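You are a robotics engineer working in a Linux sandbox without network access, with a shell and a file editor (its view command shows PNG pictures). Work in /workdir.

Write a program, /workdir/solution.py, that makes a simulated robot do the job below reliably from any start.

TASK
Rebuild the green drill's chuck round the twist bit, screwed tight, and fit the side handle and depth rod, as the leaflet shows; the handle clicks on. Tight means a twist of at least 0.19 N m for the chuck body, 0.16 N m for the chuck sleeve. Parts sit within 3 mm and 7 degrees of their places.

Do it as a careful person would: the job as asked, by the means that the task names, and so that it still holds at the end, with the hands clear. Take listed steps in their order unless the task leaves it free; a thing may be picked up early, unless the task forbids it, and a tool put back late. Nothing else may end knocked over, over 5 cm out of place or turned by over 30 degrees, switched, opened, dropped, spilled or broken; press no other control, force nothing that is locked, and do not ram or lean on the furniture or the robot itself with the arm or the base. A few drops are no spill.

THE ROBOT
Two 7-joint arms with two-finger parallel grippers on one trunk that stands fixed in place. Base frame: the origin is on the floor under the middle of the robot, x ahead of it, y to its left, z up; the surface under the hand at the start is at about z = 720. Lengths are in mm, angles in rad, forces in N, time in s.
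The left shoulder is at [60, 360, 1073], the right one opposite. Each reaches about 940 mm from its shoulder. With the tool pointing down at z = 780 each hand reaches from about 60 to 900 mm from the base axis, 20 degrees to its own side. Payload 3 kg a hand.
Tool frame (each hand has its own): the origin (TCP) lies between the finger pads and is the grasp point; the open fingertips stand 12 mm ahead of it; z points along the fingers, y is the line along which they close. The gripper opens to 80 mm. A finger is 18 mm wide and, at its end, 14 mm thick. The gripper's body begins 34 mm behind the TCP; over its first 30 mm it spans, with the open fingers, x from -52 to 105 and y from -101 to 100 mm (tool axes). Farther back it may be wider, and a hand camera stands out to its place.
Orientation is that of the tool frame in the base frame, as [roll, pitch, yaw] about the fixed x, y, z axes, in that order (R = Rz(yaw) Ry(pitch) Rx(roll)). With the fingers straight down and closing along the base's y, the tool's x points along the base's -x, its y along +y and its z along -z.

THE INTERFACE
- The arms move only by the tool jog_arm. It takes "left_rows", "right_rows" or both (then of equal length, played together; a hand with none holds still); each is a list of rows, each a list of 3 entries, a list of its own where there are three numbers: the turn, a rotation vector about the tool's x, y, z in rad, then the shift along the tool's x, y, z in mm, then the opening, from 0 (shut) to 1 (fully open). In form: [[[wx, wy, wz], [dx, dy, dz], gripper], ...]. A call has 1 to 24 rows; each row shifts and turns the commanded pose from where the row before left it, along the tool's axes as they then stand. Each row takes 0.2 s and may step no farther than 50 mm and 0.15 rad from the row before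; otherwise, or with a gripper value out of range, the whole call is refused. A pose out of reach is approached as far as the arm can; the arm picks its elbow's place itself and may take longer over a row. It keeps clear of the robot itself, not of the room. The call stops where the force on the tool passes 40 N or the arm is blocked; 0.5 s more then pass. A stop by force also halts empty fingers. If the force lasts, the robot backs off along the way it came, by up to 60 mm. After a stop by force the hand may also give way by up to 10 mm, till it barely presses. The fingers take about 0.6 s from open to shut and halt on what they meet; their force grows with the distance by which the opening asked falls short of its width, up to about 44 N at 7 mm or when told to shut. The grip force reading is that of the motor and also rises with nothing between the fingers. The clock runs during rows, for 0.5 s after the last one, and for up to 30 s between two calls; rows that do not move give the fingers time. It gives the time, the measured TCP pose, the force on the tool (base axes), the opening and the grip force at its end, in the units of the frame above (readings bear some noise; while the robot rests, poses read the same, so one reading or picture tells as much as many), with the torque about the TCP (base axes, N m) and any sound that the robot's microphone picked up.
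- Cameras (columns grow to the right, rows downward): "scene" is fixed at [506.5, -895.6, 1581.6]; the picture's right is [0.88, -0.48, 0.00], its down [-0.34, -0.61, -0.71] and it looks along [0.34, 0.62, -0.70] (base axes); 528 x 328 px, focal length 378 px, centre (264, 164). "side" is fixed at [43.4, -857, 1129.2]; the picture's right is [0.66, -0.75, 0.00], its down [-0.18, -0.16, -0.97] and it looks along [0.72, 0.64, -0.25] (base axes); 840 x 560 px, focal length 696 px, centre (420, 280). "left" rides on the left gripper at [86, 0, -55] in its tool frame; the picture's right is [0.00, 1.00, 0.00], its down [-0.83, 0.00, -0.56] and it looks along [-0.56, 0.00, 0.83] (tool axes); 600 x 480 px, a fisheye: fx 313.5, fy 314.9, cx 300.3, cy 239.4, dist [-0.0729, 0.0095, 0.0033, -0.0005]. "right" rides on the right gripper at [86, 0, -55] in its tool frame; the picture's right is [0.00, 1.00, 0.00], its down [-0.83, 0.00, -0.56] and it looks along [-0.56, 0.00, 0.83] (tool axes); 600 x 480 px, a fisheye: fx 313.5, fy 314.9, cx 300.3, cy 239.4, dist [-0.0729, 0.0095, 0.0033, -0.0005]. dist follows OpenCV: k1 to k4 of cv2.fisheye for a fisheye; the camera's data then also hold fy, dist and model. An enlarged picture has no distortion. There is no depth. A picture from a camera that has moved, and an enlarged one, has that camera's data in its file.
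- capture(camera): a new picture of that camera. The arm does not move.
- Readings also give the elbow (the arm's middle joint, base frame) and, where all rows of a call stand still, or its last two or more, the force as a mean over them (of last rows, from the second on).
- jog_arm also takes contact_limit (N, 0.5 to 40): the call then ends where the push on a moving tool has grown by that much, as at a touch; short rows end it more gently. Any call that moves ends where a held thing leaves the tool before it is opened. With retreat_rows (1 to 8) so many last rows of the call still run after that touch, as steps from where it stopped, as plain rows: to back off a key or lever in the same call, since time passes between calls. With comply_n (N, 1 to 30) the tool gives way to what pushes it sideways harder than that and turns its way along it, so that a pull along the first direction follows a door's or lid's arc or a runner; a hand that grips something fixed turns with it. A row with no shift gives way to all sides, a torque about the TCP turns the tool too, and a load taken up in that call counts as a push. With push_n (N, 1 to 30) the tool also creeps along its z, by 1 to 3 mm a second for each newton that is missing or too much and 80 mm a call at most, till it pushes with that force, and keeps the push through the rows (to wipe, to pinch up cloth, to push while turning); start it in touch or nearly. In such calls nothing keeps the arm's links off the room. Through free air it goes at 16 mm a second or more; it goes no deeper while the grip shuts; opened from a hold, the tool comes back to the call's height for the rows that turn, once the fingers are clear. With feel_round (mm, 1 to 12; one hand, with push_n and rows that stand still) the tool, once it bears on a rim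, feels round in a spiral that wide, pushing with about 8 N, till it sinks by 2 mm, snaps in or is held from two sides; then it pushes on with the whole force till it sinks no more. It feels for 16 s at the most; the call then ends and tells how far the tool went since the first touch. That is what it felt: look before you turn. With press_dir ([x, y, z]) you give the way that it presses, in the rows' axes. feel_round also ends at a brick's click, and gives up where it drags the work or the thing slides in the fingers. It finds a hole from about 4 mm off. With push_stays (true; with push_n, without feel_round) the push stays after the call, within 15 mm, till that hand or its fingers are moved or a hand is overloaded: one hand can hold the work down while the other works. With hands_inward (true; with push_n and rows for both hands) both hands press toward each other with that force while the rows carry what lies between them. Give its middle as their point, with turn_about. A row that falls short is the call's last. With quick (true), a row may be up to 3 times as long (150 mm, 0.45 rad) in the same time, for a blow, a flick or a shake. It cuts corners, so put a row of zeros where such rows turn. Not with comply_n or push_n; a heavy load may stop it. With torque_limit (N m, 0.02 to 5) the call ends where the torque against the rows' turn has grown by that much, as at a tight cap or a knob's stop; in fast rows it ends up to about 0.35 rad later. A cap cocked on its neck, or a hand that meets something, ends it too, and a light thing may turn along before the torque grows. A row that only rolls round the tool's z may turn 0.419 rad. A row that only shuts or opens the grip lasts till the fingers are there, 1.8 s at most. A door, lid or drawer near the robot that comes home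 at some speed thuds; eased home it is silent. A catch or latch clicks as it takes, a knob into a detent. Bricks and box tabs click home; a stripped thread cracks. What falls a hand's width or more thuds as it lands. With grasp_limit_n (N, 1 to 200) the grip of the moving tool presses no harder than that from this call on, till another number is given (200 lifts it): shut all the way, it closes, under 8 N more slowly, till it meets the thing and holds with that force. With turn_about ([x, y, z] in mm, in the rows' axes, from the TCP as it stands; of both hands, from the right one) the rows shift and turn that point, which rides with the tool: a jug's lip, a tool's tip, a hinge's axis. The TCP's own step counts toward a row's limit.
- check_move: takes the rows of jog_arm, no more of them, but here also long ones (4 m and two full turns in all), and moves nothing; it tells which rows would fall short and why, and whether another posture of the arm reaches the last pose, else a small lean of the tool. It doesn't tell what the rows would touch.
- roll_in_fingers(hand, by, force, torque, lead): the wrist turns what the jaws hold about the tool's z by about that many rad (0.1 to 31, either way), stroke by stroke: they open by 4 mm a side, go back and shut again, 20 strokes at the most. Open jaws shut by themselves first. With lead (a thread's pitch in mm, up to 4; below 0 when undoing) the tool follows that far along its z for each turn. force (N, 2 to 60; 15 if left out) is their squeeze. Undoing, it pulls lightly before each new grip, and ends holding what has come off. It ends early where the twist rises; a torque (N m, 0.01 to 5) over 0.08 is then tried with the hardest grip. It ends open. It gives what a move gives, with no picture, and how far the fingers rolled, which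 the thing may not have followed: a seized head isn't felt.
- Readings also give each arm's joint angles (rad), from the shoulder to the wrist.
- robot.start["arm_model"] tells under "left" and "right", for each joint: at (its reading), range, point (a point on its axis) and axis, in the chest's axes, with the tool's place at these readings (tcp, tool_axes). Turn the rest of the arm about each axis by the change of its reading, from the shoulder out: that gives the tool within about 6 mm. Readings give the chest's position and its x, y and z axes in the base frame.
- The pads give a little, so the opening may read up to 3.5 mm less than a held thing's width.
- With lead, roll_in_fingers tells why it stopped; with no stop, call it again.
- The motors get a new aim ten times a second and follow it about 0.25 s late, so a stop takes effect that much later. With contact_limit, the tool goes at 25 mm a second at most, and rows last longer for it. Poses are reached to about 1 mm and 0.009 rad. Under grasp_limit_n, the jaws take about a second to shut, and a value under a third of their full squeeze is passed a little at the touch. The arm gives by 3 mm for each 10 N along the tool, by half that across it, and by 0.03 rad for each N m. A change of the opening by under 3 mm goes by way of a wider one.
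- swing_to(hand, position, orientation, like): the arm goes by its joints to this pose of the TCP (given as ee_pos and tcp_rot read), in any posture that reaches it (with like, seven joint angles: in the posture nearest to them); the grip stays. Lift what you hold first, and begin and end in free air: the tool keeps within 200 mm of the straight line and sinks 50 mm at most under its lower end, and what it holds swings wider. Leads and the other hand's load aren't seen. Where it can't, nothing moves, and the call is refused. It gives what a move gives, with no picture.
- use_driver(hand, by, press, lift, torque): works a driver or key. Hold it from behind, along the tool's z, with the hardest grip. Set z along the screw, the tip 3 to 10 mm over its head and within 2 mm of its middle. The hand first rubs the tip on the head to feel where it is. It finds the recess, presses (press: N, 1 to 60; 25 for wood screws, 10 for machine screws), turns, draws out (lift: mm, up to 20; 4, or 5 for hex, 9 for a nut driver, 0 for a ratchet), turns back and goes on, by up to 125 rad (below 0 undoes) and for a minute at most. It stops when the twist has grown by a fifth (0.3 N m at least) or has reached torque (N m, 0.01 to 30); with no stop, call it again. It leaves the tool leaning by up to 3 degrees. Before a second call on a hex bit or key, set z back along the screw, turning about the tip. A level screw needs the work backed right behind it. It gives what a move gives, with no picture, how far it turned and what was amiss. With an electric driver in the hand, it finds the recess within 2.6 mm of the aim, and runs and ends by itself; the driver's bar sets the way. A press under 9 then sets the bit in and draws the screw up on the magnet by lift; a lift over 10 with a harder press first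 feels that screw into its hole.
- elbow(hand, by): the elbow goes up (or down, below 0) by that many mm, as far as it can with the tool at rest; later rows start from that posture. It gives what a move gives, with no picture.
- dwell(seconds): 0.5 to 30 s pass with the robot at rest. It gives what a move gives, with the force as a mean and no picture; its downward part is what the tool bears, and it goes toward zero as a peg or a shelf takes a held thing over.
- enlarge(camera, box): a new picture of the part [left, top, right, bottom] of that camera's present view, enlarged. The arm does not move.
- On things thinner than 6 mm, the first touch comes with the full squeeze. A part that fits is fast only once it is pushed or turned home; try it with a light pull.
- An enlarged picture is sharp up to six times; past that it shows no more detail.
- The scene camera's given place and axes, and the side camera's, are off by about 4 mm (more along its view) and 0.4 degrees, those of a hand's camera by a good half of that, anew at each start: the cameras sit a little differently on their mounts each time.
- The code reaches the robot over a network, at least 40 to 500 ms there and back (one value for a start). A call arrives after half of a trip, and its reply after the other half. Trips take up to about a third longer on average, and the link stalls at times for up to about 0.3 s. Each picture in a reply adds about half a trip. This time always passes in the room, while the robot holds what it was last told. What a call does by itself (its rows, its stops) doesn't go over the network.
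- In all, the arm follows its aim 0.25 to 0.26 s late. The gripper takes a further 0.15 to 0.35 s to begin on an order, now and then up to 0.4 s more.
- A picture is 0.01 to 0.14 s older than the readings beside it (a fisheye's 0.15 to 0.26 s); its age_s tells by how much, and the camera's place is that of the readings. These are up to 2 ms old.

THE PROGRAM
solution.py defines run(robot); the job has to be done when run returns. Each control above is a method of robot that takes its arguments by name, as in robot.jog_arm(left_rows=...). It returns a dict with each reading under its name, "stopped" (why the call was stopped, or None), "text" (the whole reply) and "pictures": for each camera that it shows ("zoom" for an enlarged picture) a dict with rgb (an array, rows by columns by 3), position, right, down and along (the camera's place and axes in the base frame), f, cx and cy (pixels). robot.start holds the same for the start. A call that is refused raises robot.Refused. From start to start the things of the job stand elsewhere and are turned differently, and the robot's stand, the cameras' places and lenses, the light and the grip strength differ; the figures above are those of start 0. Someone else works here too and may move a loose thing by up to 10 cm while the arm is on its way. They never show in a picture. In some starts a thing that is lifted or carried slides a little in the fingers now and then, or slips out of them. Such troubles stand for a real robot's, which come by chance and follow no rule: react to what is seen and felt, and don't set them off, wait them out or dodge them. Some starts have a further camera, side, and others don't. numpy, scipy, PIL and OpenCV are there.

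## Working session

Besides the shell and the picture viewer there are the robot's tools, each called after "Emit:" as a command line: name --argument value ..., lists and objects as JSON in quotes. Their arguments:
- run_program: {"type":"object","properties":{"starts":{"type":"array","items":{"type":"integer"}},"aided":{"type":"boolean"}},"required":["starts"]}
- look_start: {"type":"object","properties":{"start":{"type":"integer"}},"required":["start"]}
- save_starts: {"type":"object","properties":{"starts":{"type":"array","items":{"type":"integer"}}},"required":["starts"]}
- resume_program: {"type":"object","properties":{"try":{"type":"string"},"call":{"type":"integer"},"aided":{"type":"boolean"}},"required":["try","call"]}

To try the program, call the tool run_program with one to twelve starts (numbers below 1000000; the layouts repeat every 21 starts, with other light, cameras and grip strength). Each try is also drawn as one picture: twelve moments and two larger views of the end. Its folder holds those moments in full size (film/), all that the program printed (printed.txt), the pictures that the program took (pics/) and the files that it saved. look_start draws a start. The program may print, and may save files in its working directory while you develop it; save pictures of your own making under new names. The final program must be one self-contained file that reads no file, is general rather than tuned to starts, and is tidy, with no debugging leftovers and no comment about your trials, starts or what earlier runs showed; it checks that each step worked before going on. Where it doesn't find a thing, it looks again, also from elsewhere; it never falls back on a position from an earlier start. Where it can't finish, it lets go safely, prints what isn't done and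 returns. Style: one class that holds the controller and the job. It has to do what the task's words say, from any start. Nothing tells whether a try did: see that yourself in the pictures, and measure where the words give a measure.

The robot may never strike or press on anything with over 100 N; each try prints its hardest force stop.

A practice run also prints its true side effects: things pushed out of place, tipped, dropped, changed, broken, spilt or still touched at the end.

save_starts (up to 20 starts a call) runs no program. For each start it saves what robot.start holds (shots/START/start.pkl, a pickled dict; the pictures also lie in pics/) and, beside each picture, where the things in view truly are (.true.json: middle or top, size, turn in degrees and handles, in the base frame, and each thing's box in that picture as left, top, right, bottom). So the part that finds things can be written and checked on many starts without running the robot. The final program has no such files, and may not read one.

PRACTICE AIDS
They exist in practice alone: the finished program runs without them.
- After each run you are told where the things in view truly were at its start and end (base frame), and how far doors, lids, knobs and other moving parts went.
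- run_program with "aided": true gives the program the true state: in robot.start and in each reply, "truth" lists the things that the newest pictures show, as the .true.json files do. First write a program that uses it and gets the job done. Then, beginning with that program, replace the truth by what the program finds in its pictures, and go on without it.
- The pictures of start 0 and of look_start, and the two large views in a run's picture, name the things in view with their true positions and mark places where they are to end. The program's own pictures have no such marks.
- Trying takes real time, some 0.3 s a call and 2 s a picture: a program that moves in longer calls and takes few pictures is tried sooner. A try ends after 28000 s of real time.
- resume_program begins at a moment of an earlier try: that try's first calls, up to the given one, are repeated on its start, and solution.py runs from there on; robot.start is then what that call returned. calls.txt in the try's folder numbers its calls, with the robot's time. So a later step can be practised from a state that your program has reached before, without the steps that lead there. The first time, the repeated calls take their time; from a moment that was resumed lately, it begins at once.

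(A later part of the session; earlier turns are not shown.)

```bash
cd /workdir; head -c 26000 b.py
```

```text
# ---------------------------------------------------------------- the robot at work

MOUNT = pose((85.5, 0, -55), [[0, -0.8268, -0.5624], [1, 0, 0], [0, -0.5624, 0.8268]])
HAND_SKIN = skin([block(*box) for box in hand_boxes(10)], 14)
OTHER = {'right': 'left', 'left': 'right'}
HOME = {hand: tool_at((480, -380 * side, 1030)) for hand, side in SIDE.items()}
LOOKOUTS = [('right', tool_at((540, -330, 1060))), ('left', tool_at((540, 220, 1060))),
            ('right', tool_at((830, -290, 1020), 95 * DEG)), ('right', tool_at((580, -100, 1040))),
            ('left', tool_at((760, 190, 1020), -70 * DEG)), ('right', tool_at((660, -480, 1000))),
            ('left', tool_at((600, 330, 1000)))]
DETOURS = [(0, 0, 45), (0, 0, 130), (0, 0, 240), (-60, 0, 0), (-150, 0, 0), (-70, 0, 70), (-150, 0, 130), (-150, 0, 270)]


class Job:
    """Drives both arms through the job. A step that goes wrong raises RuntimeError and is tried again."""

    def __init__(self, robot):
        self.robot = robot
        self.state = dict(robot.start)
        self.at_rest = False
        self.opening = dict.fromkeys(SIDE, 80.0)
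        self.mount = dict.fromkeys(SIDE, MOUNT)
        self.parts = new_parts()
        self.handle, self.body, *self.jaws, self.bit, self.sleeve, self.rod = self.parts
        self.held = self.drill = self.rack = None
        self.heard = ''
        self.bulk, self.fixtures = [], np.zeros((1, 3))
        self.troubles, self.chance = [], np.random.default_rng(0)

    # ------------------------------------------------------------ moving

    def call(self, control, **arguments):
        """Calls a control and keeps its readings; notices when the held part is lost."""
        reply = getattr(self.robot, control)(**arguments)
        self.state.update(reply)
        self.heard += reply.get('heard') or ''
        self.at_rest = control in ('dwell', 'capture', 'enlarge')
        held = self.held
        if held and ('left the tool' in (reply.get('stopped') or '') or self.width(held.hand) < 2.5):
            self.lose(held.part, self.tool(held.hand) @ held.hold, 'slipped out of the fingers')
        return reply

    def lose(self, part, P, how):
        """Notes that a part is no longer at the pose P, and ends the step."""
        part.last_seen, part.pose, part.depth = apply(P, part.form.middle), None, 0
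        part.lost_at.append(part.last_seen)
        self.held = None
        raise RuntimeError(f'the {part.name} {how}')

    def tool(self, hand):
        return pose(self.state[hand + '_ee_pos'], Rot.from_euler('xyz', self.state[hand + '_tcp_rot']).as_matrix())

    def width(self, hand):
        return self.state[hand + '_width']

    def jog(self, hand, steps, **options):
        """Moves by steps in the tool's own frame. Returns why it stopped, if a stop was asked for."""
        rows = [[Rot.from_matrix(D[:3, :3]).as_rotvec().tolist(), D[:3, 3].tolist(), self.opening[hand] / 80]
                for D in steps]
        for i in range(0, len(rows), 24):
            stopped = self.call('jog_arm', **{hand + '_rows': rows[i:i + 24]}, **options)['stopped']
            if stopped and not options:
                raise RuntimeError(f'the {hand} hand met something')
            if stopped:
                return stopped
        return None

    def play(self, hand, poses, **options):
        return self.jog(hand, [inv(A) @ B for A, B in zip([self.tool(hand), *poses], poses)], **options)

    def go(self, hand, goal, step=10.0, **options):
        return self.play(hand, line(hand, self.tool(hand), goal, step, 0.06), **options)

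    def lift(self, hand, by):
        self.go(hand, self.within_reach(hand, raised(self.tool(hand), by)), 8)

    def settle(self, hand, goal, within=0.6):
        """Goes to a near pose, and corrects what the joints' friction leaves over."""
        for _ in range(4):
            T = self.tool(hand)
            far, askew = gap(T, goal)
            if np.linalg.norm((T - goal)[:2, 3]) < within and far < 2 and askew < 0.5 * DEG:
                break
            if self.go(hand, shifted(goal, 0.4 * (T - goal)[:3, 3]) if far < 2.5 else goal, 5, contact_limit=8):
                break

    def grip(self, hand, width, squeeze=200):
        self.opening[hand] = min(width, 80.0)
        self.jog(hand, [pose()], grasp_limit_n=squeeze)
        return self.width(hand)

    def press(self, hand, force, **options):
        self.jog(hand, [pose()] * 4, push_n=force, press_dir=(-self.tool(hand)[2, :3]).tolist(), **options)

    def obstacles(self, but=None):
        """Points on all things but one part. What that part lies on is drawn lower, as the fingers may reach it."""
        standing = [part for part in self.parts if part.pose is not None and part is not but]
        X = np.vstack([self.fixtures, *[apply(part.pose, part.skin) for part in standing]])
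        if but and but.pose is not None:
            X[abs(X[:, 2] + 1 - apply(but.pose, but.skin)[:, 2].min()) < 1.5, 2] -= LEAST_ROOM
        return X

    def arm_points(self, hand):
        """Points on a hand, on its load and round its forearm."""
        T = self.tool(hand)
        forearm = np.linspace(apply(T, (0, 0, -207)), self.state[hand + '_elbow'], 20)
        load = [apply(T @ self.held.hold, self.held.part.skin)] if self.held and self.held.hand == hand else []
        return np.vstack([apply(T, HAND_SKIN), *load, *[forearm + by for by in 55 * np.vstack([np.eye(3), -np.eye(3)])]])

    def whim(self):
        """A random cost that grows with the troubles of this step, so that a fresh try goes another way."""
        return min(len(self.troubles), 3) * self.chance.random()

    def ground(self, X):
        """How far over the table a thing would lie at the points X: more on the two boards, nan past the edge."""
        height = np.where(apply(inv(self.drill), X)[..., 1] > TABLE_EDGE, 0, np.nan)
        for P, board in ((self.drill, PLATE), (self.rack, RACK_BULK)):
            at = apply(inv(P), X)[..., :2]
            height[((at > board[0, :2]) & (at < board[-1, :2])).all(-1)] = np.ptp(board[:, 2])
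        return height

    def off_lane(self, P, part):
        """The shift that brings a part at the pose P over the open strip of the table."""
        return (LANE - apply(inv(self.drill) @ P, part.form.middle)[1]) * self.drill[:3, 1]

    def shoulder(self, hand):
        return np.array(self.robot.start['arm_model'][hand]['point'][0])

    def postures(self, hand, poses):
        return postures(self.robot.start['arm_model'][hand], self.state['chest position'], hand, poses)

    def reachable(self, hand, poses):
        """The tool poses, each leaned away from the shoulder if the arm would not reach it otherwise."""
        out = (np.array(poses)[:, :3, 3] - self.shoulder(hand)) * (1, 1, 0)
        axes = np.cross(out, UP) / np.linalg.norm(out, axis=1, keepdims=True)
        leaned = np.array([[turned(T, T[:3, 3], a * DEG * axis) for a in (0, 3, 6, 10, 15)] for T, axis in zip(poses, axes)])
        good = self.postures(hand, np.vstack(leaned))[0].reshape(len(poses), -1) > 0.1
        return list(leaned[np.arange(len(poses)), good.argmax(1)])

    def within_reach(self, hand, T):
        return self.reachable(hand, [T])[0]

    def clearance(self, hand, poses, width, points, laden=True):
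        """The room round the arm and its load at each tool pose (-1: out of reach), and the joints' spare."""
        spare, joints = self.postures(hand, poses)
        rooms, boxes, tree = np.full(len(poses), -1.0), hand_boxes(width), cKDTree(points[::3])
        for i in np.flatnonzero(spare >= 0):
            arm = np.vstack([np.linspace(joints[i, 4], end, 6) for end in (apply(poses[i], (0, 0, -207)), joints[i, 3])])
            rooms[i] = min(room(poses[i], boxes, points), max(0, tree.query(arm, distance_upper_bound=90)[0].min() - 62))
            if laden and self.held and self.held.hand == hand:
                rooms[i] = min(rooms[i], room(poses[i] @ self.held.hold, self.held.part.boxes, points))
        return rooms, spare

    def travel(self, hand, goal, alone=True):
        """Goes to a pose by a route that keeps clear of everything; the other hand makes way first.

        A part is carried over the open table rather than over other things."""
        if alone:
            self.park(OTHER[hand])
        ends, points = [self.tool(hand), goal], np.vstack([self.obstacles(), self.arm_points(OTHER[hand])])
        held = self.held if self.held and self.held.hand == hand else None
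        width = self.width(hand) if held else self.opening[hand]
        nodes = [shifted(T, by) for T in ends for by in (*DETOURS, -50 * T[:3, 2])]
        if held:
            nodes += [shifted(T, self.off_lane(T @ held.hold, held.part) + by * UP) for T in ends for by in (0, 45)]
        nodes = ends + self.reachable(hand, nodes)
        rooms = self.clearance(hand, nodes, width, points)[0]
        nodes = ends + [T for T, free in zip(nodes[2:], rooms[2:]) if free >= LEAST_ROOM]

        def length(A, B):
            d = split(hand, B) - split(hand, A)
            plain = 50 + max(np.linalg.norm(d[:3]), 300 * np.linalg.norm(d[3:]))
            if not held:
                return plain
            aside = np.linspace(*[self.off_lane(T @ held.hold, held.part) for T in (A, B)], 9)
            return plain * (1 + 2 * np.clip(np.linalg.norm(aside, axis=1) / 40 - 1, 0, 1).mean())

        def cost(A, B):
            poses = line(hand, A, B, 14, 0.1)
            free = self.clearance(hand, poses, width, points)[0]
            wanted = [min(20, *(r + 0.15 * gap(T, end)[0] for r, end in zip(rooms, ends))) for T in poses]
            if free.min() < min(1, rooms[0]):
                return np.inf
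            return 30 * np.maximum(wanted - free - 1, 0).sum()

        route = cheapest_route(nodes, length, cost)
        if route is None:
            raise RuntimeError(f'the {hand} hand has no free way')
        self.play(hand, [T for A, B in zip([ends[0], *route], route) for T in line(hand, A, B, 47, 0.14, eased=True)])
        far, askew = gap(self.tool(hand), goal)
        if far > (10 if alone else 30) or askew > 4 * DEG:
            raise RuntimeError(f'the {hand} hand fell short of its aim')

    def unwind(self, hand):
        """Swings an arm home into its plain posture."""
        self.call('swing_to', hand=hand, position=HOME[hand][:3, 3].tolist(), orientation=[np.pi, 0, np.pi],
                  like=[0, -0.2, 0, 2.4, 0, 0.9, 0])

    def park(self, hand):
        """Takes a hand home and lets its elbow come back to the middle."""
        if gap(self.tool(hand), HOME[hand])[0] > 15:
            self.travel(hand, HOME[hand], alone=False)
            if abs(self.state[hand + '_joint angles'][2]) > 0.3:
                self.unwind(hand)

    # ------------------------------------------------------------ seeing

    def picture(self, hand, control, **arguments):
        if not self.at_rest:
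            self.call('dwell', seconds=0.5)
        T = self.tool(hand)
        picture = self.call(control, camera=hand, **arguments)['pictures']['zoom' if arguments else hand]
        return view_of(picture, T @ self.mount[hand], [apply(T, s) for s in finger_solids(self.width(hand))])

    def zoom(self, hand, X, margin=6.0):
        """Enlarged views of the points X: one, or one of each end if they spread far."""
        lens = view_of(self.robot.start['pictures'][hand], self.tool(hand) @ self.mount[hand])
        uv = project(lens, X)
        along = uv[:, np.ptp(uv, axis=0).argmax()]
        along = along - along.min()
        groups = [uv] if along.max() < 220 else [uv[along < 0.42 * along.max()], uv[along > 0.58 * along.max()]]
        views = []
        for uv in groups:
            half = np.ptp(uv, axis=0).max() / 2 + margin * lens.f[0] / np.linalg.norm(X.mean(0) - lens.camera[:3, 3])
            half = np.clip(half, 45, 200)
            middle = np.clip((uv.min(0) + uv.max(0)) / 2, half, np.array(lens.log.shape[1::-1]) - half)
            views.append(self.picture(hand, 'enlarge', box=[int(v) for v in (*(middle - half), *(middle + half))]))
        return views

    def calibrate(self, hand):
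        """Finds how the hand's camera sits on its mount from the edges of the fingers."""
        for width in (56, 48, 64):
            fingers = [finger_edges(self.grip(hand, width), side) for side in (-1, 1)]
            T, form = self.tool(hand), shape(marks=fingers)
            views = [view for E in fingers for view in self.zoom(hand, apply(T, E[:, :3]))]
            for view in views:
                view.hiders = []
            guess = search(views, form, [T], 0.7, *(views[0].camera[:3, :3] * (5, 5, 10)).T)
            seen, share = fit(views, form, guess, [4] * 3 + [0.003] * 3, T, (1.5, 1, 0.6, 0.4, 0.3, 0.2, 0.2))
            if share > 0.55:
                self.mount[hand] = inv(seen) @ views[0].camera
                return
            self.go(hand, shifted(T, (-20, 0, 0)))
        raise RuntimeError(f"the {hand} hand's camera does not show its fingers")

    def measure(self, hand, form, P, span, yaws=(0,), height=0.3):
        """The pose of a thing that stands within span of the pose P, and how well it is borne out."""
        X = apply(P, skin(form.solids, 5) if form.solids else form.points)
        views = self.zoom(hand, X[X[:, 2] > P[2, 3] + form.floor], span + 2)
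        P = search_level(views, form, P, max(0.45, span / 11), span, yaws)
        return fit(views, form, P, (3, 3, height, 0, 0, 0.1 if len(yaws) > 1 else 0))

    def side_views(self, X, landmark, P):
        """The free hand's views of the held points X, along the line on which the fingers close.

        They are set right by a landmark at the pose P."""
        hand, T = OTHER[self.held.hand], self.tool(self.held.hand)
        aims = list(product(SIDE[hand] * np.arange(-30, 166, 15) * DEG, (150, 210)))
        poses = [tool_at(apply(upright(X.mean(0), yaw), (-back, 0, 90)), yaw, 25 * DEG) for yaw, back in aims]
        rooms, spare = self.clearance(hand, poses, 80, np.vstack([self.obstacles(), self.arm_points(self.held.hand)]))
        merit = [abs(upright(yaw=yaw)[:3, 0] @ T[:3, 1]) - back / 600 + 0.1 * self.whim() for yaw, back in aims]
        self.opening[hand] = 80.0
        self.travel(hand, poses[np.argmax(merit + 5 * ((rooms > 20) & (spare > 0.05)))], alone=False)
        views = self.zoom(hand, apply(P, landmark.points))
        seen = search(views, landmark, [P], 0.6, 4 * views[0].camera[:3, 0], 4 * UP)
        seen, share = fit(views, landmark, seen, (3, 0.03, 3, 0, 0, 0), upright(P[:3, 3], yaw_of(views[0].camera)))
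        views = self.zoom(hand, X, 20)
        for view in views:
            view.camera = shifted(view.camera, (P - seen)[:3, 3] * (share > 0.5))
            view.hiders += [apply(T, s) for s in finger_solids(self.width(self.held.hand))]
        return views

    def check_hold(self, *landmark):
        """Measures how the held part sits in the fingers; with a landmark, from the side as well."""
        held = self.held
        T = self.tool(held.hand)
        X = np.vstack([apply(raised(T @ held.hold, by), held.part.skin) for by in (0, -8)])
        views = (self.side_views(X, *landmark) if landmark else []) + self.zoom(held.hand, X, 9)
        held.hold = refit_hold(views, held.part, T, held.hold)

    def sightings(self, view, part, rests):
        """The poses in which a wide view may show a part, the likeliest first and no two at one place."""
        bulk = self.bulk + [apply(p.pose, s) for p in self.parts if p.pose is not None for s in p.form.solids]
        bulk += [apply(self.drill, lathe((7, -203), at=at)) for at in PLATE_SCREWS]
        bulk += [apply(self.rack, lathe((6.5, 0), at=at[:2])) for at in HOLES + RACK_SCREWS]
        starts = [P for rest in rests for P in yawed(part.form, rest, headings(part, rest))]
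        found = patches(view, part.form, starts, bulk, self.ground(CHART))
        places = np.array([apply(P, part.form.middle)[:2] for _, P in found]).reshape(-1, 2)
        merit = np.array([score for score, _ in found])
        if part.last_seen is not None:
            merit -= np.minimum(np.linalg.norm(places - part.last_seen[:2], axis=1), 250) / 700
        while np.isfinite(merit).any():
            best = merit.argmax()
            yield found[best][1]
            merit[np.linalg.norm(places - places[best], axis=1) < 10 + 0.3 * part.form.size] = -np.inf

    def spot(self, hand, part, view):
        """Looks for a part that stands upright in a wide view, which the hand has just taken."""
        for P in islice(self.sightings(view, part, part.rests[:1]), 3):
            P, share = self.measure(hand, part.form, P, 13, [0] if part.round else range(-8, 9, 2))
            if share > 0.6:
                part.pose = P
                return

    def near_views(self, X, margin):
        """Enlarged views of the points X from near, and from two sides if there is room."""
        place, points, options = X.mean(0), self.obstacles(), []
        tree = cKDTree(points[np.linalg.norm(points - place, axis=1) > 22])
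        for hand in SIDE:
            aims = list(product(SIDE[hand] * np.arange(-90, 181, 30) * DEG, (0, 60), (65, 130, 220)))
            poses = self.reachable(hand, [tool_at(apply(upright(place, yaw), (-back, 0, up)), yaw) for yaw, back, up in aims])
            for (yaw, back, up), T, free, spare in zip(aims, poses, *self.clearance(hand, poses, 80, points)):
                sight = np.linspace(apply(T @ MOUNT, (0, 0, 0)), place, 30)
                if free > 10 and spare > 0.05 and tree.query(sight)[0].min() > 7:
                    cost = up + back + 30 * abs(yaw) + 0.2 * abs(place[1] + 360 * SIDE[hand]) + 10 / spare
                    options.append(Record(hand=hand, pose=T, yaw=yaw, cost=cost))
        views = []
        for _ in range(min(2, len(options))):
            best = min(options, key=lambda option: option.cost)
            self.opening[best.hand] = 80.0
            self.travel(best.hand, best.pose)
            views += self.zoom(best.hand, X, margin)
            for option in options:
                option.cost += 300 * max(0, 1.2 - abs(wrap(option.yaw - best.yaw))) + 100 * (option.hand != best.hand)
        return views

    def inspect(self, part, P):
        """Looks from near whether a part lies about at the pose P."""
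        views = self.near_views(apply(P, part.skin), 20)
        for propped in (False, True)[:1 + part.long]:
            if views and part.pose is None:
                part.pose = recognise(views, part, P, propped)

    def look_into(self, part, nest):
        """Looks whether a part has dropped into its hole in the rack or onto its seat, and how deep."""
        X = apply(nest.pose, part.skin[part.skin[:, 2] > nest.hidden])
        views = self.near_views(np.vstack([X, X + min(nest.depth, 24) * UP]), 10)
        part.pose = nested(views, part, nest) if views else None
        if part.pose is not None:
            part.depth = max(1.0, nest.depth - (part.pose - nest.pose)[2, 3])
        elif part.form is JAW and nest is part.seat:
            self.inspect(part, raised(self.body.pose, BODY_TOP))

    def look_over(self, part, hand, T, tried):
        """Looks over the table from a lookout, then closely at the likeliest places not yet tried."""
        if self.clearance(hand, [T], 0, self.obstacles())[0][0] < 15:
            return
        self.opening[hand] = 0.0
        self.travel(hand, T)
        for P in islice(self.sightings(self.picture(hand, 'capture'), part, part.rests), 2):
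            place = apply(P, part.form.middle)
            if part.pose is None and all(np.linalg.norm(place - other) > 12 for other in tried):
                tried.append(place)
                self.inspect(part, P)

    def locate(self, part):
        """Looks for a part in one place after another, the nearest to where it was last seen first.

        A place where it was lost twice may hold a mere likeness of it, and is passed over for one round."""
        tried = [p for p in part.lost_at if (np.linalg.norm(part.lost_at - p, axis=1) < 8).sum() > 1]
        lookouts, near, far = LOOKOUTS[2:] + LOOKOUTS[:2], [], []
        if part.last_seen is not None:
            x, y, _ = part.last_seen
            lookouts = [('right' if y < 0 else 'left', tool_at((np.clip(x - 100, 500, 620), y, 930))), *LOOKOUTS]
            for nest in filter(None, (part.hole, part.seat)):
                off = np.linalg.norm((apply(nest.pose, part.form.middle) - part.last_seen)[:2])
                (near if off < 30 else far).append(partial(self.look_into, part, nest))
        for look in near + [partial(self.look_over, part, *lookout, tried) for lookout in lookouts] + far:
            look()
            if part.pose is not None:
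                return
        part.lost_at = []
        raise RuntimeError(f'the {part.name} is nowhere to be seen')

    def find_fixtures(self, views):
        """Finds the drill by its green, the rack by the rod's red stop, and the leaflet behind them."""
        near = strongest(views, TABLE + 50, (-1, 1, 0), 25)
        drill = search_level(views, DRILL, upright((*near[:2], TABLE + NOSE_HEIGHT)), 5, 90, range(0, 360, 5))
        drill, drill_share = fit(views, DRILL, drill, (5, 5, 0, 0, 0, 0.1), reaches=(5, 4, 3, 2))
        near = strongest(views[1:], TABLE + RACK_HEIGHT + 7, (1, -1, 0), 4)
        starts = [upright(near - 7 * UP, a * DEG) @ pose((-60, -25, 0)) for a in range(0, 360, 3)]
        rack = search(views[1:], RACK, starts, 2.5, (7, 0, 0), (0, 7, 0))
        rack, rack_share = fit(views[1:], RACK, rack, (3, 3, 0, 0, 0, 0.05), reaches=(3, 2, 2))
        if drill_share < 0.62 or rack_share < 0.65:
            return False
        scene = self.robot.start['pictures']['scene']
        scene = [view_of(scene, pose(scene['position'], np.transpose([scene[k] for k in ('right', 'down', 'along')])))]
        starts = [drill @ upright((200, 170, -NOSE_HEIGHT), a * DEG) for a in range(-24, 25, 4)]
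        leaflet = search(scene, LEAFLET, starts, 9, 350 * drill[:3, 0], 110 * drill[:3, 1])
        leaflet = fit(scene, LEAFLET, leaflet, (10, 10, 3, 0, 0, 0.1), reaches=(20, 12, 12))[0]
        self.drill, self.rack = drill, rack
        self.bulk = [apply(drill, s) for s in DRILL_BULK] + [apply(rack, BURR), apply(leaflet, LEAFLET_BULK)]
        boards = [apply(drill, PLATE) - 3 * UP, apply(rack, RACK_BULK) - 3 * UP]
        self.fixtures = np.vstack([skin(self.bulk[:-1] + boards, 6), skin(self.bulk[-1:], 12) - 12 * leaflet[:3, 1]])
        return True

    def look_closely(self, hand, name, form, P, height):
        """The exact pose of a fixture, from that height over it."""
        self.opening[hand] = 80.0
        for yaw in (0, 60, -45):
            self.travel(hand, self.within_reach(hand, tool_at(P[:3, 3] + height * UP, SIDE[hand] * yaw * DEG)))
            seen, share = self.measure(hand, form, P, 6, (0, -1, 1), height=0.5)
            if share > 0.55:
                return seen
        raise RuntimeError(f'the {name} is not to be seen from near')

    def survey(self):
        """Finds everything on the table."""
        for hand in SIDE:
            self.calibrate(hand)
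        for aside in ((0, 0, 0), (40, 70, -10), (-30, -70, 0)):
            views = []
            for hand, T in LOOKOUTS[:2]:
                self.opening[hand] = 0.0
                self.play(hand, line(hand, self.tool(hand), shifted(T, aside), 47, 0.14, eased=True))
                views.append(self.picture(hand, 'capture'))
            if self.find_fixtures(views):
                break
        else:
            raise RuntimeError('the drill and the rack are not to be seen')
        racked = list(zip([*self.jaws, self.bit, self.rod], HOLES))
        for part, hole in racked:
            part.pose, part.depth = self.rack @ pose(hole), -hole[2]
        for ((hand, _), view), part in product(zip(LOOKOUTS, views), self.parts):
            if part.pose is None:
                self.spot(hand, part, view)
        for part in self.parts:
            if part.pose is None:
                self.locate(part)
        self.rack = self.look_closely('left', 'rack', RACK, self.rack, 115)
        for part, hole in racked:
            part.pose = self.rack @ pose(hole)
            part.hole = Record(pose=part.pose, hidden=part.depth, depth=part.depth)
        self.drill = self.look_closely('right', "drill's spindle", NOSE, self.drill, 50)

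    # ------------------------------------------------------------ taking and carrying

    def ways(self, part, places, margin, rises, choice):
        """The grips out of choice that are within reach and have room on a part at each of the places."""
        points, found = self.obstacles(part), []
        for hand, grip in product(SIDE, choice):
            options = [(i, P @ spin) for (i, P), spin in product(enumerate(places), part.spins[:1 if grip.rough else None])]
            options = [(i, P) for i, P in options if (P @ grip.pose)[2, 2] < 0.1
                       and abs((P @ grip.pose)[2, 1]) < (0.1 if part.round else 0.35)]
            if options:
                poses = [raised(P @ grip.pose, by) for _, P in options for by in rises]
                checked = self.clearance(hand, poses, grip.width + margin, points, laden=False)
                rooms, spare = np.reshape(checked, (2, len(options), -1)).min(2)
                for (i, P), T, free, slack in zip(options, poses[::len(rises)], rooms, spare):
                    if free >= LEAST_ROOM and slack > 0.02:
                        cost = 3 / free + 0.05 / slack + 0.05 * abs(wrist_yaw(hand, T)) + T[2, 2] + 1
                        cost += 0.3 * self.whim() + grip.rough * grip.width / 50
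                        found.append(Record(hand=hand, grip=grip, key=(hand, id(grip)), index=i, place=P, cost=cost))
        return found

    def best_end(self, part, way, places, margin, rises):
        """The best of the places to which the hand and the grip of a way can bring a pa
```

```bash
cd /workdir; tail -c +25950 b.py
```

```text
which the hand and the grip of a way can bring a part, or None."""
        ends = [end for end in self.ways(part, places, margin, rises, [way.grip]) if end.hand == way.hand]
        return min(ends, key=lambda end: end.cost, default=None)

    def free_places(self, part, rests):
        """Poses in which a part can be set down in front of the drill, where both hands reach it."""
        tree = cKDTree(self.obstacles(part)[:, :2])
        spots = apply(self.drill, list(product(range(-300, 150, 25), (-130, -155, -180), [0]))) * (1, 1, 0)
        merit = np.minimum(tree.query(spots[:, :2])[0], 0.5 * part.form.size + 90) + [10 * self.whim() for _ in spots]
        spot = spots[np.argmax(merit - 0.2 * abs(spots[:, 1]) - 0.3 * abs(apply(inv(self.drill), spots)[:, 1] - LANE))]
        places = [shifted(P, spot) for rest in rests for P in yawed(part.form, rest, headings(part, rest, 30 / part.notch))]
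        return [P for P in places if tree.query(apply(P, part.skin)[:, :2])[0].min() > 12
                and apply(inv(self.drill) @ P, part.skin)[:, 1].min() > TABLE_EDGE + 15]

    def plan(self, part, goal):
        """The next grip on a part, if there is one, and where it leads: to the goal, or to the table on the way there."""
        rises = (0, *self.rises(part))
        picks = self.ways(part, [part.pose], 22, rises, part.grips)
        ends = self.ways(part, [goal], 10, (6, 18), [grip for grip in part.grips if grip.final])
        as_it_lies = resting(part.form, part.pose[2, :3])
        rests = [rest for rest in part.stands if rest[2, 2] > min(0.9, part.pose[2, 2] + 0.5)]
        rests += [as_it_lies] * int(part.pose[2, 2] < 0.9)
        stops = None
        for leg in range(4 if picks else 0):
            best = {way.key: way for way in sorted(ends, key=lambda way: -way.cost)}
            pairs = [(pick, best[pick.key]) for pick in picks if pick.key in best]
            if pairs:
                return *min(pairs, key=lambda pair: pair[0].cost + pair[1].cost), leg == 0
            stops = stops or self.ways(part, self.free_places(part, rests), 22, (0, 45), part.grips)
            onward = {}
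            for way in stops:
                if way.key in best:
                    onward[way.index] = min(onward.get(way.index, np.inf), way.cost + best[way.key].cost)
            ends = [Record(**{**vars(way), 'cost': way.cost + onward[way.index]}) for way in stops if way.index in onward]
        places = self.free_places(part, [as_it_lies])
        for pick in sorted(self.ways(part, [part.pose], 14, rises, rough_grips(part)), key=lambda way: way.cost):
            end = self.best_end(part, pick, places, 14, (2, 45))
            if end:
                return pick, end, False
        return None

    def way_out(self, part):
        """The level shift that brings a part, without meeting anything, to a more open place within easier reach."""
        points, X = self.obstacles(part), apply(part.pose, part.skin)[::3, :2]
        tree, least, found = cKDTree(points[:, :2]), min(2, distance(part.pose, part.boxes, points)) - 1.5, {}
        for yaw in np.arange(0, 360, 10) * DEG:
            for length in range(0, 201, 10):
                shift = length * upright(yaw=yaw)[:3, 0]
                P = shifted(part.pose, shift)
                if distance(P, part.boxes, points) < least:
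                    break
                free = min(tree.query(X + shift[:2])[0].min(), 70)
                far = min(np.linalg.norm(X.mean(0) + (shift - self.shoulder(hand))[:2]) for hand in SIDE)
                found[free - max(far, 760) - 0.3 * np.linalg.norm(self.off_lane(P, part)) - 0.05 * length] = shift
        return found[max(found)]

    def fingertip_on(self, part, shift):
        """The hand and the tool's pose with which one fingertip has most room to draw a part by the shift."""
        X, points, found = apply(part.pose, part.skin), self.obstacles(part), {}
        top = X[X[:, 2] > X[:, 2].max() - 1].mean(0)
        touches = [(-45, 0), (-22, 0), (22, 0), (0, 0), (0, -7), (0, 7), (-8, -15), (8, 15)]
        poses = [tips_at(top, yaw, lean) @ pose((along, side, 0))
                 for yaw, (lean, along), side in product(range(0, 360, 15), touches, (-47, 47))]
        for hand in SIDE:
            path = [shifted(T, share * shift) for T in poses for share in (0, 0.25, 0.5, 1)]
            rooms, spare = np.reshape(self.clearance(hand, path, 80, points), (2, len(poses), -1)).min(2)
            found.update({3 / free + 0.05 / slack + T[2, 2]: (hand, T)
                          for T, free, slack in zip(poses, rooms, spare) if free > 1.2 and slack > 0.02})
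        if part.depth or not shift.any() or not found:
            self.lose(part, part.pose, 'cannot be reached where it lies')
        return found[min(found)]

    def drag(self, part):
        """Draws a part that cannot be gripped into the open, with one fingertip pressed on its top."""
        shift = self.way_out(part)
        hand, T = self.fingertip_on(part, shift)
        self.opening[hand] = 80.0
        self.travel(hand, raised(T, 20))
        self.go(hand, raised(T, -7), 1.5, contact_limit=2)
        touched = abs(self.tool(hand) - T)[2, 3] < 4
        if touched:
            self.go(hand, shifted(self.tool(hand), shift), 2, push_n=4, press_dir=(-T[2, :3]).tolist())
        self.lift(hand, 25)
        self.lose(part, shifted(part.pose, shift * touched), 'had to be drawn into the open')

    @staticmethod
    def rises(part):
        """How far over its grip a hand halts before it takes a part, and how far it then lifts the part."""
        return (14, part.depth + 14) if part.depth else (32, 45)

    def take(self, part, way, end, last_leg):
        """Grips a part; a loose one is measured once more first."""
        hand, grip, rise = way.hand, way.grip, self.rises(part)[0]
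        self.opening[hand] = min(grip.width + (14 if grip.rough else 22), 80.0)
        self.travel(hand, raised(way.place @ grip.pose, rise))
        part.pose = way.place
        if not part.depth:
            yaws = (0, -3, 3, -6, 6)[:len(headings(part, part.pose))]
            part.pose, share = self.measure(hand, part.form, way.place, 7, yaws)
            if share < (0.25 if self.troubles else 0.45):
                self.lose(part, way.place, 'is not where it was')
        T = part.pose @ grip.pose
        self.settle(hand, raised(T, rise))
        if lowest(T, hand_boxes(grip.width)[:2]) < TABLE + self.ground(apply(T, (0, 0, 12))) + 1:
            self.go(hand, raised(T, 4), 5, contact_limit=5)
            self.go(hand, raised(T, -2), 0.8, contact_limit=2)
        else:
            self.go(hand, T, 5, contact_limit=5)
        least = 3 if grip.rough else max(3, grip.width - 4.5)
        if gap(self.tool(hand), T)[0] > 3 or not least < self.grip(hand, 0) < grip.width + 2:
            self.lose(part, part.pose, 'does not come between the fingers')
        hold = pose((inv(self.tool(hand)) @ T)[:3, 3] * (1, 0, 1)) @ inv(grip.pose)
        self.held = Record(hand=hand, part=part, grip=grip, hold=hold, place=end.place, last_leg=last_leg, tries=0)
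        self.heard, part.pose, part.depth = '', None, 0

    def open_stops(self, T, rises):
        """Tool poses like T that have room, with the held part over the open table and so much higher."""
        held = self.held
        aside = self.off_lane(T @ held.hold, held.part)
        poses = [shifted(T, aside * (np.linalg.norm(aside) > 55) + by * UP) for by in rises]
        rooms = self.clearance(held.hand, poses, held.grip.width, self.obstacles())[0]
        return [T for T, free in zip(poses, rooms) if free > 6]

    def carry(self, T):
        if max(gap(T, self.tool(self.held.hand)) / np.array([1, 2 * DEG])) > 1:
            self.travel(self.held.hand, self.within_reach(self.held.hand, T))

    def hover(self, rise, *landmark):
        """Carries the held part to that height over its place; checks over the open table how it sits in the fingers.

        A thin part that was picked up lying is turned upright close to the table."""
        held = self.held
        P = raised(held.place, rise)
        T, stop = self.tool(held.hand), P @ inv(held.hold)
        if held.last_leg:
            if landmark and (T @ held.hold)[2, 2] < 0.9:
                for low in self.open_stops(stop, TABLE - P[2, 3] + np.array([25, 60, 100, 150]))[:1]:
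                    self.carry(low)
            stop = [*self.open_stops(stop if landmark else T, (0, 45, 130)), stop][0]
        self.carry(stop)
        if held.last_leg or held.part.long and not held.grip.rough:
            self.check_hold(*landmark)
        if held.last_leg:
            self.carry(P @ inv(held.hold))
        return held.hand, held.place @ inv(held.hold)

    def let_go(self, margin, rise):
        """Opens the fingers and takes the hand up; the part stays at its place."""
        held, self.held = self.held, None
        held.part.pose = held.place
        self.grip(held.hand, held.grip.width + margin)
        self.lift(held.hand, rise)

    def set_down(self):
        """Stands the held part on the table, by touch: it may have slid in the fingers."""
        held = self.held
        hand, T = self.hover(45)
        if not self.go(hand, raised(T, 6), 5, contact_limit=4):
            self.go(hand, raised(T, -6), 0.8, contact_limit=2)
        off = (self.tool(hand) - T)[:3, 3]
        if off[2] > 20:
            raise RuntimeError(f'something lies where the {held.part.name} was to stand')
        held.place = shifted(held.place, off * (1, 1, 0))
        self.let_go(14 if held.grip.rough else 22, 32)
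        if held.grip.rough:
            self.lose(held.part, held.place, 'had to be moved into the open')

    def put_aside(self):
        """Sets the held part down at a fresh place."""
        held, part = self.held, self.held.part
        as_held = resting(part.form, (self.tool(held.hand) @ held.hold)[2, :3])
        for rests in (*[[rest] for rest in part.rests], [as_held]):
            end = self.best_end(part, held, self.free_places(part, rests), 14, (2, 45))
            if end:
                held.place, held.last_leg = end.place, False
                return self.set_down()
        raise RuntimeError(f'there is no place to set the {part.name} down')

    def fetch(self, part, seat, hidden, rise, *landmark):
        """Brings a part to rise over its seat, in which that much of it will be hidden.

        Returns the hand and the tool's pose at the seat."""
        part.seat, held = Record(pose=seat, hidden=hidden, depth=rise - 14), self.held
        if held and held.last_leg and held.tries < 2:
            held.place, held.tries = (self.best_end(part, held, [seat], 10, (6, 18)) or held).place, held.tries + 1
        elif held:
            self.put_aside()
        for _ in range(6):
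            if not self.held:
                step, lift, plan = 4 if part.depth else 10, self.rises(part)[1], self.plan(part, seat)
                if plan is None:
                    self.drag(part)
                self.take(part, *plan)
                self.go(self.held.hand, raised(self.tool(self.held.hand), lift), step)
            if self.held.last_leg:
                return self.hover(rise, *landmark)
            self.set_down()
        raise RuntimeError(f'the {part.name} does not come into the right grip')

    # ------------------------------------------------------------ joining

    def height(self):
        """How far the held part is over its place."""
        held = self.held
        return (self.tool(held.hand) @ held.hold - held.place)[2, 3]

    def confirm(self, enough, trouble):
        """Makes sure that the held part has come down to the height enough. It may have slid in the fingers."""
        if self.height() > enough:
            self.check_hold()
        if self.height() > enough:
            raise RuntimeError(f'the {self.held.part.name} {trouble}')

    def insert(self, top, enough, foot=-3, wide=3, force=8):
        """Lowers the held part from the height top over its seat toward foot, feeling round where it meets a rim."""
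        hand, T = self.held.hand, self.held.place @ inv(self.held.hold)
        self.settle(hand, raised(T, top), 0.4)
        self.go(hand, raised(T, foot), 2, contact_limit=3)
        if self.height() > enough:
            self.press(hand, force)
        for _ in range(3):
            before = self.height()
            if before > enough:
                self.press(hand, force, feel_round=wide)
            if self.height() > before - 3.5:
                break
        self.confirm(enough, 'does not go in')

    def stroke(self, first, last):
        """The right wrist's yaws at the ends of a stroke, given in degrees from the line from shoulder to chuck."""
        out = self.drill[:2, 3] - self.shoulder('right')[:2]
        return np.arctan2(out[1], out[0]) + first * DEG, np.arctan2(out[1], out[0]) + last * DEG

    def turn(self, hand, grip, by, step, pitch=0.0, **options):
        """Turns the hand round the axis of the part that it would hold with that grip, following a thread."""
        rows = int(abs(by) / step) + 1
        onward = upright(pitch * by / rows / 2 / np.pi * UP, by / rows)
        return self.jog(hand, [inv(grip.pose) @ onward @ grip.pose] * rows, **options)

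    def tighten(self, hand, grip, axis, last, torque):
        """Turns on in ever smaller steps. Tells whether the twist has come up to torque."""
        self.grip(hand, 0)
        twists = [0.0]
        while len(twists) < 30 and wrist_yaw(hand, self.tool(hand)) > last:
            turn = np.clip((torque - twists[-1]) / 2.5, 0.015, 0.06)
            self.jog(hand, [inv(grip.pose) @ upright(yaw=-turn) @ grip.pose, pose(), pose()])
            lever = (self.tool(hand)[:3, 3] - axis) / 1000
            twists.append(abs(self.state[hand + '_moment'][2] + np.cross(lever, self.state[hand + '_ft_force'])[2]))
            if min(twists[-2:]) > torque or min(twists[-8:]) > 0.8 * torque:
                return True
            if len(twists) > 6 and max(twists[-3:]) < 0.25 * torque:
                break
        return False

    def screw(self, part, seat, pitch, stroke, step, torque):
        """Screws a part that stands on its thread down to the height seat, stroke by stroke, and tightens it."""
        hand, grip, axis = 'right', part.grips[0], part.pose[:3, 3].copy()
        first, last = stroke
        self.opening[hand] = grip.width + 18
        self.travel(hand, self.within_reach(hand, upright(axis + 30 * UP, first) @ grip.pose))
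        self.go(hand, upright(axis, first) @ grip.pose, 5, contact_limit=5)
        for _ in range(int(1.6 * (axis[2] - seat) / pitch * 2 * np.pi / (first - last)) + 4):
            self.settle(hand, upright(axis, first) @ grip.pose, 0.8)
            self.grip(hand, 0, 26)
            stopped = self.turn(hand, grip, last - first, step, pitch, torque_limit=0.5 * torque)
            axis[2] = max(seat, axis[2] - (first - wrist_yaw(hand, self.tool(hand))) * pitch / 2 / np.pi)
            part.pose = upright(axis)
            if stopped and self.tighten(hand, grip, axis, last - 5 * DEG, torque):
                self.grip(hand, grip.width + 18)
                self.lift(hand, 35)
                part.pose = upright((*axis[:2], seat))
                return
            self.grip(hand, grip.width + 12)
            self.turn(hand, grip, first - wrist_yaw(hand, self.tool(hand)), step)
        raise RuntimeError(f'the {part.name} does not come tight')

    def sits(self, hand, part):
        """Tells whether pictures show a part in its seat, neither higher nor lower, and notes how it is turned."""
        P, form = part.pose, sunk(part.form, part.seat.hidden)
        X = apply(P, part.skin[part.skin[:, 2] > form.floor])
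        starts = [P @ upright(2.5 * UP, a * DEG) for a in ([0] if part.round else range(-3, 4))]
        for _ in range(3):
            views = self.zoom(hand, X, 8)
            seen = search(views, form, starts, 0.5, 1.5 * views[0].camera[:3, 0], 4.5 * UP)
            about = upright(P[:3, 3], yaw_of(views[0].camera))
            seen, share = fit(views, form, seen, (1, 0.03, 3, 0.005, 0.005, 0.02), about)
            if share > 0.45 and abs(seen[2, 3] - P[2, 3]) < 2.5:
                part.pose = upright(P[:3, 3], yaw_of(seen))
                return True
            self.lift(hand, 15)
        return False

    def leave(self, margin, rise):
        """Lets go of the held part and checks that it stays in its seat."""
        hand, part, self.heard = self.held.hand, self.held.part, ''
        self.let_go(margin, rise)
        if not self.sits(hand, part) or 'thud' in self.heard:
            self.lose(part, part.pose, 'does not stay in its place')

    # ------------------------------------------------------------ the steps

    def rake_sleeve(self, rod):
        """If no hand can grip the sleeve, draws it out with the rod set into its hole, and puts the rod back."""
        sleeve = self.sleeve
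        if not self.ways(sleeve, [sleeve.pose], 22, (0, 45), sleeve.grips):
            shift = self.way_out(sleeve)
            onward = shift / max(1, np.linalg.norm(shift))
            hook = pose(raised(sleeve.pose, 29)[:3, 3], 13 * DEG * np.cross(UP, onward)) @ pose((0, 0, -7))
            if self.held or self.plan(rod, hook):
                hand, T = self.fetch(rod, hook, 0, 45)
                self.settle(hand, raised(T, 22), 1)
                if self.go(hand, T, 3, contact_limit=4) and gap(self.tool(hand), T)[0] > 7:
                    raise RuntimeError('the depth rod does not go into the chuck sleeve')
                self.go(hand, shifted(T, shift), 6)
                sleeve.pose = shifted(sleeve.pose, shift - 6 * onward)
                self.lift(hand, 30)
        if self.held:
            self.fetch(rod, rod.hole.pose, rod.hole.hidden, 45, RACK, self.rack)
            self.insert(34, 5, force=3)
            self.leave(16, 20)
            rod.depth = rod.hole.depth
        rod.seat = None

    def square(self, hand, seat):
        """Turns the held handle, whose ring is on the collar, to the heading of its seat."""
        P = self.tool(hand) @ self.held.hold
        views = self.zoom(hand, apply(P, self.handle.skin), 9)
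        P = search(views, HANDLE, [P @ upright(yaw=a * DEG) for a in range(-7, 8)], 0.7, 2 * UP)
        P, share = fit(views, HANDLE, P, (0.5, 0.5, 2, 0.03, 0.03, 0.03), P)
        off = wrap(yaw_of(seat) - yaw_of(P))
        if share > 0.6 and abs(off) > DEG:
            self.go(hand, turned(self.tool(hand), seat[:3, 3], off * UP), contact_limit=10)

    def fit_handle(self, handle):
        seat = self.drill @ pose((0, 0, -21.6))
        hand, _ = self.fetch(handle, seat, 0, 52)
        self.heard = ''
        self.insert(26, 12, foot=6, force=5)
        if 'snap' not in self.heard:
            self.square(hand, seat)
        for force in (10, 15, 30):
            if 'snap' not in self.heard:
                self.press(hand, force)
        self.confirm(2.5, 'does not click on')
        self.leave(20, 45)

    def set_body(self, body):
        self.fetch(body, upright(self.drill[:3, 3] + 9.3 * UP), 0, 23)
        self.insert(12, 4.4)
        self.leave(18, 30)

    def screw_body(self, body):
        self.screw(body, self.drill[2, 3] + 4.2, 1.27, self.stroke(185, -88), 0.3, 0.3)
        seen, share = self.measure('right', FACE, body.pose, 1.5, range(0, 120, 4), height=0.7)
        if share < 0.6:
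            raise RuntimeError('the chuck body does not sit in its place')
        body.pose = seen

    def fit_jaw(self, jaw):
        number = [other is jaw for other in self.jaws].index(True)
        slot = self.body.pose @ upright(yaw=number * 120 * DEG) @ pose((SLOT, 0, BODY_TOP - SLOT_DEPTH))
        self.fetch(jaw, slot, SLOT_DEPTH, 42)
        self.insert(19, 8, foot=0, wide=2)
        self.leave(9, 25)

    def fit_bit(self, bit):
        hand, _ = self.fetch(bit, raised(self.body.pose, BODY_TOP - SLOT_DEPTH), 33, 46, BODY, self.body.pose)
        self.insert(36, 5)
        self.press(hand, 10)
        self.leave(16, 20)

    def set_sleeve(self, sleeve):
        hand, T = self.fetch(sleeve, raised(self.body.pose, 16), 0, 104)
        self.settle(hand, raised(T, 100), 1)
        self.go(hand, raised(T, 40), 5, contact_limit=5)
        self.insert(38, 4)
        self.leave(18, 30)

    def screw_sleeve(self, sleeve):
        self.screw(sleeve, self.body.pose[2, 3] + 11.5, 1.5, self.stroke(192, 117), 0.14, 0.26)
        if not self.sits('right', sleeve):
            raise RuntimeError('the chuck sleeve does not sit in its place')

    def fit_rod(self, rod):
        hand, _ = self.fetch(rod, self.handle.pose @ pose((LUG, 0, RING_TOP - 30)), 29, 45, SLEEVE, self.sleeve.pose)
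        self.insert(34, 5, force=3)
        self.press(hand, 10)
        self.leave(16, 20)

    def back_off(self):
        """Takes the hands up until they are clear; an empty one opens first, and a wound-up wrist unwinds."""
        for hand in SIDE:
            if not self.held and gap(self.tool(hand), HOME[hand])[0] > 15:
                self.grip(hand, self.width(hand) + 10)
            for _ in range(8):
                if self.clearance(hand, [self.tool(hand)], self.width(hand), self.obstacles())[0][0] > LEAST_ROOM + 2:
                    break
                self.go(hand, raised(self.tool(hand), 15), 5, contact_limit=15)
            if abs(self.state[hand + '_joint angles'][4]) > 2.3:
                self.go(hand, shifted(self.tool(hand), (-80, 0, 80)), contact_limit=15)
                self.unwind(hand)

    def recover(self, part):
        """Finds a lost part. Tells whether it has dropped into its seat and needs no push."""
        self.locate(part)
        far = gap(part.pose, part.seat.pose)[0] if part.seat else np.inf
        if far > 2.5 or part.pose[2, 2] < np.cos(4 * DEG) or part is self.handle:
            return False
        part.pose, part.depth = part.seat.pose, 0
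        return True

    def attempt(self, step, *parts):
        """Does a step, with fresh tries after a trouble. Returns what went wrong last, if it stays undone."""
        self.troubles = []
        for _ in range(16):
            try:
                if self.troubles:
                    self.back_off()
                if not any(part.pose is None and not self.held and self.recover(part) for part in parts):
                    step(*parts)
                return None
            except (RuntimeError, ValueError, self.robot.Refused) as error:
                trouble = str(error)
                print(f'Trouble: {trouble}.')
                self.troubles.append(trouble)
                if 'slipped' not in trouble and self.troubles.count(trouble) == 5:
                    break
        return trouble

    def finish(self):
        """Sets down what is still held, and takes both hands home."""
        if self.held:
            self.put_aside()
        for hand in SIDE:
            self.park(hand)

    def run(self):
        left = [(self.rake_sleeve, self.rod), (self.fit_handle, self.handle), (self.set_body, self.body),
                (self.screw_body, self.body), *[(self.fit_jaw, jaw) for jaw in self.jaws], (self.fit_bit, self.bit),
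                (self.set_sleeve, self.sleeve), (self.screw_sleeve, self.sleeve), (self.fit_rod, self.rod)]
        trouble = self.attempt(self.survey)
        while left and not trouble:
            trouble = self.attempt(*left[0])
            left = left if trouble else left[1:]
        self.attempt(self.finish)
        if trouble:
            print(f"Not fitted: {', '.join(dict.fromkeys(part.name for _, part in left))}; {trouble}.")
        else:
            print('The chuck is rebuilt and tight; the side handle and the depth rod are on.')


def run(robot):
    Job(robot).run()
```

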